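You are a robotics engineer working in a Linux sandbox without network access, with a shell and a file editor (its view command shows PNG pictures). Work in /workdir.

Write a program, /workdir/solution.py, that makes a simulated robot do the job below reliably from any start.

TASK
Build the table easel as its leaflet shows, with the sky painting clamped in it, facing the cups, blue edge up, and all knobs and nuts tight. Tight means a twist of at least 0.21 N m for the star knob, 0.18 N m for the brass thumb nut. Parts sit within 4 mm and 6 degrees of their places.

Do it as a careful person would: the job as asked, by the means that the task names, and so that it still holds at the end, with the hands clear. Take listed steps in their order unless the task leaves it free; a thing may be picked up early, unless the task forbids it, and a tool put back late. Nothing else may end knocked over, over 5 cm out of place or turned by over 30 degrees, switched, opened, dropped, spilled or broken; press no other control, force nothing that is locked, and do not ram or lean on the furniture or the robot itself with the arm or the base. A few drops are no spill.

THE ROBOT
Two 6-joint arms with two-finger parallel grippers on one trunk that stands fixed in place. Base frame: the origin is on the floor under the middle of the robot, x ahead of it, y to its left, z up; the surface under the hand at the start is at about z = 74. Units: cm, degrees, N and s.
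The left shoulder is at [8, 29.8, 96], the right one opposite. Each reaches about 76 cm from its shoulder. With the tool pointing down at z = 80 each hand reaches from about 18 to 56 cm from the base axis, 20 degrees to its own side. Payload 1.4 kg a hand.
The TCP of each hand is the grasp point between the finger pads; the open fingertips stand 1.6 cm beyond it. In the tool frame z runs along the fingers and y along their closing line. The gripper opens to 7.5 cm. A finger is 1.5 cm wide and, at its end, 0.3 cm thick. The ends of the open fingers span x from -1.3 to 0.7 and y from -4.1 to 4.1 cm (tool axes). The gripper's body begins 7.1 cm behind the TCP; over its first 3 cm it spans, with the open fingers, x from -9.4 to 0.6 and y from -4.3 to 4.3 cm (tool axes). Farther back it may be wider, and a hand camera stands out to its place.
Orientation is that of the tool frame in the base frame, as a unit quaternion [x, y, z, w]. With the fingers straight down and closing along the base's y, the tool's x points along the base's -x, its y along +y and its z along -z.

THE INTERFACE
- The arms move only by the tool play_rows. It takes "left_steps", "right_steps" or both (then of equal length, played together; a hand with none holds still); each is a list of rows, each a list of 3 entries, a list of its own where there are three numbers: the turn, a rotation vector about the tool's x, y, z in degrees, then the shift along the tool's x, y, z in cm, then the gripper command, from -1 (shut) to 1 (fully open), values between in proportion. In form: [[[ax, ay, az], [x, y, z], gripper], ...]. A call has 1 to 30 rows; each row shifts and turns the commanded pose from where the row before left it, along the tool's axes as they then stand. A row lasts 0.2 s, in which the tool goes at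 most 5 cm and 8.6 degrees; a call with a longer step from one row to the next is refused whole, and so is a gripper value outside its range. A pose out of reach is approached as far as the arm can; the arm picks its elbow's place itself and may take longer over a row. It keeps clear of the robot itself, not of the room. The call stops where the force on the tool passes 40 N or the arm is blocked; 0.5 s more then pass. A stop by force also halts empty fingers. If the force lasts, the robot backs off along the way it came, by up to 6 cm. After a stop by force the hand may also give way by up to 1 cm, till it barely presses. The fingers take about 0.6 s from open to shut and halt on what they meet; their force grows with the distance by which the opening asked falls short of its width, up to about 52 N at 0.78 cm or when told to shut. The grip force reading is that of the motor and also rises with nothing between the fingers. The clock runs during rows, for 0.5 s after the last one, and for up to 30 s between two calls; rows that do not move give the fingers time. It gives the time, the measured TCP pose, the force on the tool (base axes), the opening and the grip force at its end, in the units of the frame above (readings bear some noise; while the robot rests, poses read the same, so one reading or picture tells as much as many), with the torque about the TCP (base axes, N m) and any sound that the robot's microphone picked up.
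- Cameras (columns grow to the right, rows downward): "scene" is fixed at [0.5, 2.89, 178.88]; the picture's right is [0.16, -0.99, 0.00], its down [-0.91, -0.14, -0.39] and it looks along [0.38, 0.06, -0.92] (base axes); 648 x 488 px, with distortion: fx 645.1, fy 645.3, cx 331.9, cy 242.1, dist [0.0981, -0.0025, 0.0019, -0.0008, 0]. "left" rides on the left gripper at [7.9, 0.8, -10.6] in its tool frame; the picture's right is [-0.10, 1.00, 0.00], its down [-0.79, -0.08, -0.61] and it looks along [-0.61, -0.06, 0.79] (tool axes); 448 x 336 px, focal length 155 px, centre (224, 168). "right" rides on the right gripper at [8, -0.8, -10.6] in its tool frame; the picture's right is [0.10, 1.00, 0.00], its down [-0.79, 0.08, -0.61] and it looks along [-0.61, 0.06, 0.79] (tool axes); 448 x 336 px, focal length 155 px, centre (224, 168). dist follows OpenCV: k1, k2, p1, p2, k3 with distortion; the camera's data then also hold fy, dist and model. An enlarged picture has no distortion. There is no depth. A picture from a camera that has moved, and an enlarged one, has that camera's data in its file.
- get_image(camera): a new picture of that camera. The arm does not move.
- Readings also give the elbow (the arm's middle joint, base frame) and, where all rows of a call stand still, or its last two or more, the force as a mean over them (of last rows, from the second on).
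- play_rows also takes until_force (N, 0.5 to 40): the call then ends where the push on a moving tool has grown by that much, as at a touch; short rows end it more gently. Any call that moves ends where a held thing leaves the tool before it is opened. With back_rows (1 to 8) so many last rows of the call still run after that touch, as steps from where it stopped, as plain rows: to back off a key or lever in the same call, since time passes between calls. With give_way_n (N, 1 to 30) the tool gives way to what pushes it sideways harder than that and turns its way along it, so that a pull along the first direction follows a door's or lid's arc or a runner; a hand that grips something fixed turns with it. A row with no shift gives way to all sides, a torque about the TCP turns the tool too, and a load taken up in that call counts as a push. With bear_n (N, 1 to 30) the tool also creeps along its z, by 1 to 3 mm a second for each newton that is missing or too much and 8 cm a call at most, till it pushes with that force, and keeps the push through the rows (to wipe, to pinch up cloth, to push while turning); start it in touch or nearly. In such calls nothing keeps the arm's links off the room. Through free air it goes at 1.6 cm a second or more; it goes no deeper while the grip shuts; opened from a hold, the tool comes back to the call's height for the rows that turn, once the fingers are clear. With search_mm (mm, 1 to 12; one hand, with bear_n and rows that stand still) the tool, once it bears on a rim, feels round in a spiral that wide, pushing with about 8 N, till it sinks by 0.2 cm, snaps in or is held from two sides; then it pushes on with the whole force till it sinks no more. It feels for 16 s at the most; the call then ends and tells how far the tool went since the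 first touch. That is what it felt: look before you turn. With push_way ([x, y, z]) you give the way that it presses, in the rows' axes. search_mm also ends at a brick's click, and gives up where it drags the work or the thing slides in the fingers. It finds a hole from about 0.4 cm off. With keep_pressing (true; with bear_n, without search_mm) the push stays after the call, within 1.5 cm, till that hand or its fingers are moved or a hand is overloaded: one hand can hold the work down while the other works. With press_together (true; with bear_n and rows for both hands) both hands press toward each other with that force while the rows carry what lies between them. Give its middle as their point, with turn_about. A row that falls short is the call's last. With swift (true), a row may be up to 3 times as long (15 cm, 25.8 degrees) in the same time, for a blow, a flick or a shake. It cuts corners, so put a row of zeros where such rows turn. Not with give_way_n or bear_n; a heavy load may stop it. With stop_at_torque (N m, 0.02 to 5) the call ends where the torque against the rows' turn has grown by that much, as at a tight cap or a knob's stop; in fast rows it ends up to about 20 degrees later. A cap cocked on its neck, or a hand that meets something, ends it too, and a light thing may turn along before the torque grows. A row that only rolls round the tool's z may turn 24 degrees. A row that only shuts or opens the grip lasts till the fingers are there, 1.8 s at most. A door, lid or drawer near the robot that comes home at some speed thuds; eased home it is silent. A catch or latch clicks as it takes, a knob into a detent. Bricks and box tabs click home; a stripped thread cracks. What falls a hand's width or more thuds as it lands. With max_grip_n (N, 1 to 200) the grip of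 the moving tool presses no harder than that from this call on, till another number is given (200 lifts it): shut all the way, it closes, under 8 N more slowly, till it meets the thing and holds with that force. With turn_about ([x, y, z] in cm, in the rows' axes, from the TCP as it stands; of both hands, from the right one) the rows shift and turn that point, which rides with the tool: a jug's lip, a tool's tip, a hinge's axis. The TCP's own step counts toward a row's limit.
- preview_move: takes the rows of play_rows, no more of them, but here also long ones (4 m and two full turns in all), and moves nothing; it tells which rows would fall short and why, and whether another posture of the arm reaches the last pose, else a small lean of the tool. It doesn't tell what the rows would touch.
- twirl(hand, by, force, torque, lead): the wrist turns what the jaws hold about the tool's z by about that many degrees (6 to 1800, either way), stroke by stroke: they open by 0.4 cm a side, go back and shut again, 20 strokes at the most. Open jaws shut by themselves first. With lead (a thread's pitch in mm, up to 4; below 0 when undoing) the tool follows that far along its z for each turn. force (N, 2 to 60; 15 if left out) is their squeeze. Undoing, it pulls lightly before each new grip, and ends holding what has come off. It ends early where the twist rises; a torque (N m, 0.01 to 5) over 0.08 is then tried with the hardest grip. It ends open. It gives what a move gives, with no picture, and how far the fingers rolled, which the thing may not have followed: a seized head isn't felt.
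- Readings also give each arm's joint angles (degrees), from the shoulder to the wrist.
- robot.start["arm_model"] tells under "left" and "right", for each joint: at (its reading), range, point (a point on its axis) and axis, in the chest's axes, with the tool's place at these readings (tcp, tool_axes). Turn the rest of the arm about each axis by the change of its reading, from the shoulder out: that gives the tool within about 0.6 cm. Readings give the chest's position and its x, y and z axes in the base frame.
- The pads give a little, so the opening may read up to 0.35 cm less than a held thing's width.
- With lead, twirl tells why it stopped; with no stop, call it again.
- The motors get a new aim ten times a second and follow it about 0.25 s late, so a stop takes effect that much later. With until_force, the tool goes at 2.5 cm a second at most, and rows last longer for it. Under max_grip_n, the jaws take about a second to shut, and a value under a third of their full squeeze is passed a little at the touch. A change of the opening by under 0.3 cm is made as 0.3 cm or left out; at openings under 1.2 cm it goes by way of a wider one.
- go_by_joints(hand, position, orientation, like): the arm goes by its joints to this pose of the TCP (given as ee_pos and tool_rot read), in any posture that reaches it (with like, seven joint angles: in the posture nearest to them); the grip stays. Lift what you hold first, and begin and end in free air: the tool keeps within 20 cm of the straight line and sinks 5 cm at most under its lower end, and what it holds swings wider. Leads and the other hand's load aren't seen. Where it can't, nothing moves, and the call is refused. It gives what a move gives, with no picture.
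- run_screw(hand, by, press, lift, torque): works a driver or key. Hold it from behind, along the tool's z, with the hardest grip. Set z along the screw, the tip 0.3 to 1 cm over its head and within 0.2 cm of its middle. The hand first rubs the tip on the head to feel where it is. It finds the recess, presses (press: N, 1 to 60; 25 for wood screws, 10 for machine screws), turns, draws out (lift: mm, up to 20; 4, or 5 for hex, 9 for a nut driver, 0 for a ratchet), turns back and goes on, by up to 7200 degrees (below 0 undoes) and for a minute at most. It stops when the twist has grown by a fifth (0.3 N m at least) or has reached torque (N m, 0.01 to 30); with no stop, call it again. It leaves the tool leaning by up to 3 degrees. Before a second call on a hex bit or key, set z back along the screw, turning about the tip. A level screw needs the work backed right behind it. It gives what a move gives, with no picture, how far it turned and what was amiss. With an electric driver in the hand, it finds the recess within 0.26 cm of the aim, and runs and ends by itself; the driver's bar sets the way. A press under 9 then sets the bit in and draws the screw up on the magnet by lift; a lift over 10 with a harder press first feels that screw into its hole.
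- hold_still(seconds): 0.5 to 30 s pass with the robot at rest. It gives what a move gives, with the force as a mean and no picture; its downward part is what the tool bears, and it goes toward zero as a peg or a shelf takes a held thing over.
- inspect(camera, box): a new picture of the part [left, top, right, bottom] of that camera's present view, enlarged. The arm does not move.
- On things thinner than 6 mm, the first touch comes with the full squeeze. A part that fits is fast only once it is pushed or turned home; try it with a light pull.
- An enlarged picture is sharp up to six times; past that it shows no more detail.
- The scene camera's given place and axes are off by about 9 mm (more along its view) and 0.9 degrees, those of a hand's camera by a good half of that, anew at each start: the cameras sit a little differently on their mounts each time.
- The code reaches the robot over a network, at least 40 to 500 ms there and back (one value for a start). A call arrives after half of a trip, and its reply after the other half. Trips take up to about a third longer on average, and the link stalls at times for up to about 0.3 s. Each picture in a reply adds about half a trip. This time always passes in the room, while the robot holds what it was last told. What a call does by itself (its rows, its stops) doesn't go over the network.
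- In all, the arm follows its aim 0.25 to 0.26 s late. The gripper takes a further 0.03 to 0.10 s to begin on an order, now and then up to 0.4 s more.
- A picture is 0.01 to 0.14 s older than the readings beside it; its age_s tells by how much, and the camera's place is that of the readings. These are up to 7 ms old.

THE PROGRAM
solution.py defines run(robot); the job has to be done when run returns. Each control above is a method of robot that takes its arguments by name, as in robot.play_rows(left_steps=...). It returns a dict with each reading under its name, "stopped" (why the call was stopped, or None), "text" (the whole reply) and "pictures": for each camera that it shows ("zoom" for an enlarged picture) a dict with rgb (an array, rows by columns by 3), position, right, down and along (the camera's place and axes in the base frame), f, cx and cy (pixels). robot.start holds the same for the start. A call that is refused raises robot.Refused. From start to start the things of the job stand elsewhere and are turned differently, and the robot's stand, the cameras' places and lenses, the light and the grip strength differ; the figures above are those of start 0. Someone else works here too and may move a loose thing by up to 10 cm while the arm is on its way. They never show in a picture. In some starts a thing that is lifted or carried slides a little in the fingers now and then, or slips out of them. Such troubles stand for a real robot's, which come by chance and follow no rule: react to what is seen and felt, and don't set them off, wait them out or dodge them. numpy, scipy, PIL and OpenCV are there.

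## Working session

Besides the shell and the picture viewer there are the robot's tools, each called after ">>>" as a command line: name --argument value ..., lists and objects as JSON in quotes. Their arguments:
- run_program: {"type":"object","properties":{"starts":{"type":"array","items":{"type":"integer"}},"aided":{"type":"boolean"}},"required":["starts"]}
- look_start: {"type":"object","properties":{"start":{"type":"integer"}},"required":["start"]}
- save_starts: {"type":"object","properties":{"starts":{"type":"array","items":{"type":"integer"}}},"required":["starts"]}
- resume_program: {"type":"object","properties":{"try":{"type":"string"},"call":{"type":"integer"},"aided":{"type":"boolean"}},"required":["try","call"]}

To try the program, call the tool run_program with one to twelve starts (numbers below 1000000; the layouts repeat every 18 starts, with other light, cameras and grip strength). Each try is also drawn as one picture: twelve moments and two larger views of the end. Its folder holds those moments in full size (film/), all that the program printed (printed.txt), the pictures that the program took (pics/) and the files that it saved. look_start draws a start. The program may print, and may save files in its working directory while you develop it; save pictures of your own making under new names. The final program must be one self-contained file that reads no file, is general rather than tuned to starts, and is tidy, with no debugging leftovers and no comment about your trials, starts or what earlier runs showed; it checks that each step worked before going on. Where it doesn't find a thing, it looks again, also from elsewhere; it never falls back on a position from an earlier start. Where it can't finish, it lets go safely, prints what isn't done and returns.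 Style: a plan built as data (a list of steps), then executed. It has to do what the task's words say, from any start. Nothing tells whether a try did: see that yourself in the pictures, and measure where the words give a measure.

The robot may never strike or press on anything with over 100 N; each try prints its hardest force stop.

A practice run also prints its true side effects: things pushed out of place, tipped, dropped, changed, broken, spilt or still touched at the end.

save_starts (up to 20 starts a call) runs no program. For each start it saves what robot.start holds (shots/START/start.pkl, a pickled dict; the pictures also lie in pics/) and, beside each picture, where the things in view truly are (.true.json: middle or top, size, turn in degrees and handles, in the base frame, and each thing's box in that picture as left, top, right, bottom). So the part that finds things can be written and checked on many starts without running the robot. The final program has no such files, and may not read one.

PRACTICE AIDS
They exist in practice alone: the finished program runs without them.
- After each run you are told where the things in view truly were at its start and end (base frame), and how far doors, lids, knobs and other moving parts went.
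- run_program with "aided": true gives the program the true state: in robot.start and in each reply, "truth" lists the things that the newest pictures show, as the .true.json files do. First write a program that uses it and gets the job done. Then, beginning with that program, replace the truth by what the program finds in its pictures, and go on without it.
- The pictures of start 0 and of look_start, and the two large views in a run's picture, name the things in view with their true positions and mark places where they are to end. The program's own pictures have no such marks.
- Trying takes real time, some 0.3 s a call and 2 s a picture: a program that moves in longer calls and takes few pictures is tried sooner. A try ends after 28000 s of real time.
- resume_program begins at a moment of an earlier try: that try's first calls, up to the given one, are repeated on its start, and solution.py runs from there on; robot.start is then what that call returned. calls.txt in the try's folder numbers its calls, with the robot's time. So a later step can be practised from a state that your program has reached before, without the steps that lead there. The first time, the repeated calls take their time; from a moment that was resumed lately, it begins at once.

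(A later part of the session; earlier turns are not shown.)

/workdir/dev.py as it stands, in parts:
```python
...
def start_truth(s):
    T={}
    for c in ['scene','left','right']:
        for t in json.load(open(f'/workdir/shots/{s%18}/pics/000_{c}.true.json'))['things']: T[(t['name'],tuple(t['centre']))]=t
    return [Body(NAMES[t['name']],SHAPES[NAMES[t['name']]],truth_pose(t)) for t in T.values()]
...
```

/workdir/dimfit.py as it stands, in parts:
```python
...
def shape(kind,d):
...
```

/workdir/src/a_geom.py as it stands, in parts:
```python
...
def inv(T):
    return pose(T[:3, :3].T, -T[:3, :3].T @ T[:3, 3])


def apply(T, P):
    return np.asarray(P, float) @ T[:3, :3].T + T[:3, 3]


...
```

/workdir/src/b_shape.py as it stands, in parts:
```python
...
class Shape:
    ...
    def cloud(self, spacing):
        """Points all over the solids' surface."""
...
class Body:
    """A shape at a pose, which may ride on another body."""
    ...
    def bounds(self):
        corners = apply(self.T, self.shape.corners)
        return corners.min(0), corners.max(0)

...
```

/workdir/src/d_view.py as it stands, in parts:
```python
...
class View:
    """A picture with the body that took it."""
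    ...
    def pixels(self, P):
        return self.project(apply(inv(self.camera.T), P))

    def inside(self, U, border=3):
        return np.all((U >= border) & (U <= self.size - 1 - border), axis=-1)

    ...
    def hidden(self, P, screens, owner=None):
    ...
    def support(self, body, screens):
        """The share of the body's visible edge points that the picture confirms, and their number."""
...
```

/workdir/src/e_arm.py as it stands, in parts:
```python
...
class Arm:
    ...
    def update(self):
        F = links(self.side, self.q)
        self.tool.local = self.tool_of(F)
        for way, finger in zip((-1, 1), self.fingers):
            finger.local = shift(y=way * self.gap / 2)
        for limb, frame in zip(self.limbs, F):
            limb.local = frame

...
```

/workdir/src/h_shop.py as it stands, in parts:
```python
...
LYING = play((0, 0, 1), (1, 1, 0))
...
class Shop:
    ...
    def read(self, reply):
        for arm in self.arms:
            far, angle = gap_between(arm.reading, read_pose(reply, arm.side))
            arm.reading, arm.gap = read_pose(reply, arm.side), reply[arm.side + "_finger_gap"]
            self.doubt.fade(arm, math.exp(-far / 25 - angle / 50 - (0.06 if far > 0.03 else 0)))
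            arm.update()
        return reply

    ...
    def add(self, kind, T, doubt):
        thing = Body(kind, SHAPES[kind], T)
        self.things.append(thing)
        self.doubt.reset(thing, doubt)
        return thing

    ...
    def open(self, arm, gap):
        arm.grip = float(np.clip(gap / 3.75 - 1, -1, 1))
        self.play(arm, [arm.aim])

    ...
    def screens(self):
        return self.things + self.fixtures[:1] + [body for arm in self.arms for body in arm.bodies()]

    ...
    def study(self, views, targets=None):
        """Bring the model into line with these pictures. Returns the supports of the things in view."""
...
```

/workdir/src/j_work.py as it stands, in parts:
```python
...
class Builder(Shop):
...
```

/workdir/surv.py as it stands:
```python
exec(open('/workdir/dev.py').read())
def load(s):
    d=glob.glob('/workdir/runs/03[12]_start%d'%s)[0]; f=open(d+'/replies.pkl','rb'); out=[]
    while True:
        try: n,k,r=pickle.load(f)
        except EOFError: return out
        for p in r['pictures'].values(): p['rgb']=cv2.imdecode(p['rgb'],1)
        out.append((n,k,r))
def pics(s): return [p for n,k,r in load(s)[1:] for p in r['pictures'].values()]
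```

View /workdir/tmp/a.png

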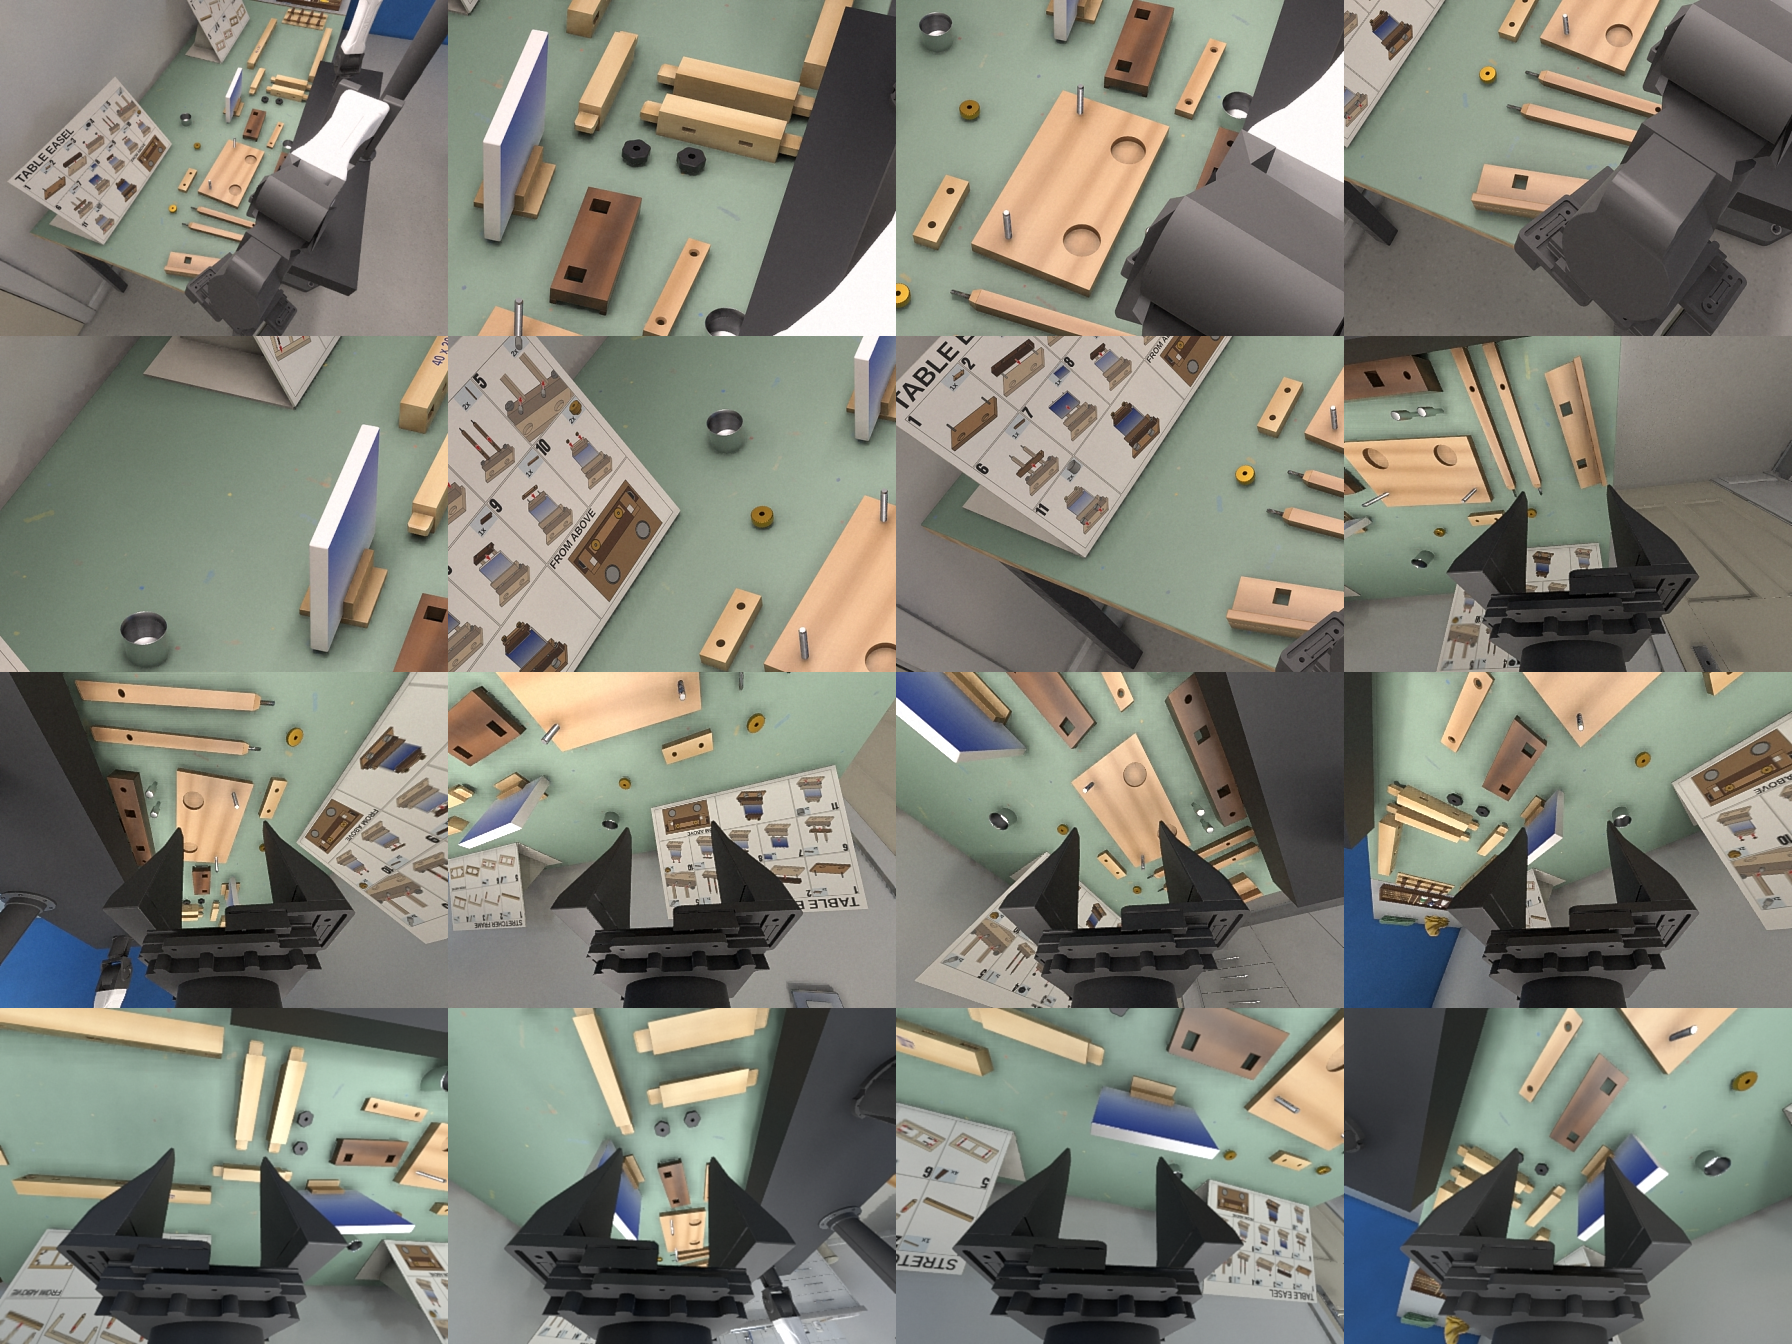

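```bash
cd /workdir; cat >> surv.py <<'E'
def note(*a): pass
class R0:
    def __init__(s,start): s.start=start
def aided_views(s):
    L=load(s); w=Builder(R0(L[0][2]))
    for b in start_truth(s): w.add(b.kind,b.T,LYING*[.5,.05,.05])
    out=[]; scene=[]
    def keep(v):
        f=View.__new__(View); f.__dict__.update(v.__dict__); f.camera=Body('camera',None,v.camera.T)
        f.scr=[Body('robot',b.shape,b.T) for b in w.screens() if b not in w.things and not (b.kind=='lens' and b.parent is v.camera.parent)]; out.append(f)
    for n,k,r in L[1:]:
        if n=='play_rows':
            if scene:
                w.study(scene); w.study(scene); [keep(v) for v in scene]; scene=[]
            w.read(r)
        elif n=='inspect': scene.append(View(r['pictures']['zoom'],w.scene))
        elif k['camera']!='scene':
            arm=w.arms[k['camera']=='right']; v=View(r['pictures'][arm.side],arm.camera); sh=w.study([v]); keep(v)
    return w,out
E
cat > t20.py <<'E'
exec(open('/workdir/surv.py').read())
TOPS={'base':2,'beam':3.6,'knob':1.5,'upright':None,'peg':4.9,'ledge':2.2,'painting':13,'clamp':2.3,'rail':1.2,'nut':1.5,'cup':3.3}
D=collections.defaultdict(list)
for s in (36,38,41,43,46,49,52):
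    t=time.time(); w,V=aided_views(s); print(s,time.time()-t,[round(np.mean([v.support(b,w.things+v.scr)[0] for b in w.things if v.support(b,w.things+v.scr)[1]>8] or [0]),2) for v in V])
    for v in V:
        L=np.log(cv2.GaussianBlur(v.rgb,(0,0),1).astype(float)+6)
        def at(P):
            U=v.pixels(P); ok=v.inside(U)&(apply(inv(v.camera.T),P)[:,2]>2); U=U[ok].round().astype(int); return ok,L[U[:,1],U[:,0]]
        G=np.array([(x,y,74) for x in range(20,56,2) for y in range(-35,50,2)],float); G=G[~v.hidden(G,w.things+v.scr)]
        ok,c=at(G)
        if len(c)<20: continue
        m=np.median(c,0); f=lambda c:np.c_[c[:,0]-c[:,1],c[:,2]-c[:,1],c[:,1]]
        D['abs'].append(f(m[None])); D['mat'].append(f(c-m))
        for b in w.things:
            P=apply(b.T,b.shape.cloud(0.6)); lo,hi=b.bounds(); P=P[(P[:,2]>hi[2]-0.15) if b.kind not in('base','ledge') else np.abs(P[:,2]-76.1)<.2]
            P=(P-P.mean(0))*.7+P.mean(0); P=P[~v.hidden(P+(0,0,.1),[o for o in w.things if o is not b]+v.scr)]
            if len(P): D[b.kind].append(f(at(P)[1]-m))
for k,c in D.items():
    c=np.vstack(c); print('%-9s'%k,len(c),*[np.percentile(c[:,i],[5,25,50,75,95]) for i in range(3)])
E
python t20.py
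```

```text
36 5.395886659622192 [np.float64(0.82), np.float64(0.85), np.float64(0.85), np.float64(0.83), np.float64(0.84), np.float64(0.84), np.float64(0.86), np.float64(0.86), np.float64(0.91), np.float64(0.89), np.float64(0.94), np.float64(0.85), np.float64(0.84), np.float64(0.87), np.float64(0.85), np.float64(0.87)]
38 4.898231029510498 [np.float64(0.83), np.float64(0.81), np.float64(0.86), np.float64(0.78), np.float64(0.76), np.float64(0.95), np.float64(0.81), np.float64(0.72), np.float64(0.85), np.float64(0.81), np.float64(0.86), np.float64(0.94), np.float64(0.88), np.float64(0.89), np.float64(0.89), np.float64(0.85)]
41 5.213810920715332 [np.float64(0.75), np.float64(0.82), np.float64(0.92), np.float64(0.81), np.float64(0.84), np.float64(0.9), np.float64(0.88), np.float64(0.85), np.float64(0.85), np.float64(0.89), np.float64(0.85), np.float64(0.85), np.float64(0.85), np.float64(0.7), np.float64(0.83), np.float64(0.7)]
43 5.075040340423584 [np.float64(0.88), np.float64(0.82), np.float64(0.92), np.float64(0.87), np.float64(0.78), np.float64(0.88), np.float64(0.87), np.float64(0.87), np.float64(0.9), np.float64(0.9), np.float64(0.92), np.float64(0.92), np.float64(0.89), np.float64(0.91), np.float64(0.88), np.float64(0.82)]
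46 5.099469184875488 [np.float64(0.81), np.float64(0.83), np.float64(0.87), np.float64(0.85), np.float64(0.84), np.float64(0.86), np.float64(0.75), np.float64(0.81), np.float64(0.82), np.float64(0.8), np.float64(0.8), np.float64(0.89), np.float64(0.85), np.float64(0.85), np.float64(0.93), np.float64(0.86)]
49 4.916286468505859 [np.float64(0.89), np.float64(0.88), np.float64(0.87), np.float64(0.85), np.float64(0.86), np.float64(0.82), np.float64(0.81), np.float64(0.81), np.float64(0.81), np.float64(0.82), np.float64(0.85), np.float64(0.91), np.float64(0.89), np.float64(0.84), np.float64(0.85), np.float64(0.85)]
52 4.439616680145264 [np.float64(0.82), np.float64(0.85), np.float64(0.97), np.float64(0.98), np.float64(0.79), np.float64(0.94), np.float64(0.89), np.float64(0.85), np.float64(0.88), np.float64(0.88), np.float64(0.93), np.float64(0.94), np.float64(0.89), np.float64(0.92), np.float64(0.9), np.float64(0.87)]
abs       112 [-0.17 -0.13 -0.12 -0.1  -0.08] [-0.14 -0.12 -0.1  -0.08 -0.04] [4.97 5.12 5.18 5.24 5.31]
mat       25598 [-0.03 -0.01 -0.01  0.01  0.19] [-0.11 -0.01  0.    0.01  0.03] [-0.39 -0.1   0.    0.06  0.14]
base      66440 [0.21 0.26 0.28 0.3  0.33] [-0.18 -0.15 -0.12 -0.09 -0.06] [-0.1   0.05  0.11  0.17  0.23]
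upright   12966 [0.23 0.27 0.29 0.3  0.32] [-0.16 -0.13 -0.1  -0.08 -0.06] [-0.11 -0.01  0.06  0.11  0.18]
cup       3303 [0.07 0.1  0.11 0.12 0.14] [0.06 0.1  0.11 0.12 0.13] [-1.15 -0.81 -0.42  0.24  0.35]
painting  4241 [0.08 0.1  0.12 0.13 0.15] [0.06 0.09 0.11 0.13 0.18] [0.13 0.26 0.3  0.37 0.45]
clamp     21987 [0.24 0.29 0.33 0.39 0.43] [-0.19 -0.12 -0.07 -0.02  0.02] [-0.97 -0.54 -0.42 -0.31 -0.2 ]
rail      3621 [0.21 0.26 0.28 0.3  0.33] [-0.18 -0.15 -0.12 -0.1  -0.08] [-0.09  0.06  0.1   0.14  0.2 ]
knob      2875 [0.02 0.07 0.11 0.12 0.14] [0.03 0.08 0.11 0.12 0.13] [-1.23 -0.93 -0.73 -0.52 -0.34]
nut       2483 [0.11 0.22 0.3  0.35 0.38] [-0.93 -0.82 -0.65 -0.43 -0.14] [-0.71 -0.52 -0.41 -0.2   0.26]
beam      7776 [0.12 0.25 0.29 0.36 0.43] [-0.19 -0.1  -0.03  0.    0.02] [-1.6  -0.68 -0.43 -0.24 -0.15]
peg       1493 [0.02 0.05 0.08 0.1  0.13] [0.02 0.05 0.07 0.08 0.1 ] [-0.27 -0.16 -0.07  0.1   0.31]
ledge     12924 [0.2  0.28 0.29 0.32 0.35] [-0.24 -0.17 -0.13 -0.1  -0.07] [-0.62 -0.33 -0.09  0.05  0.16]
```

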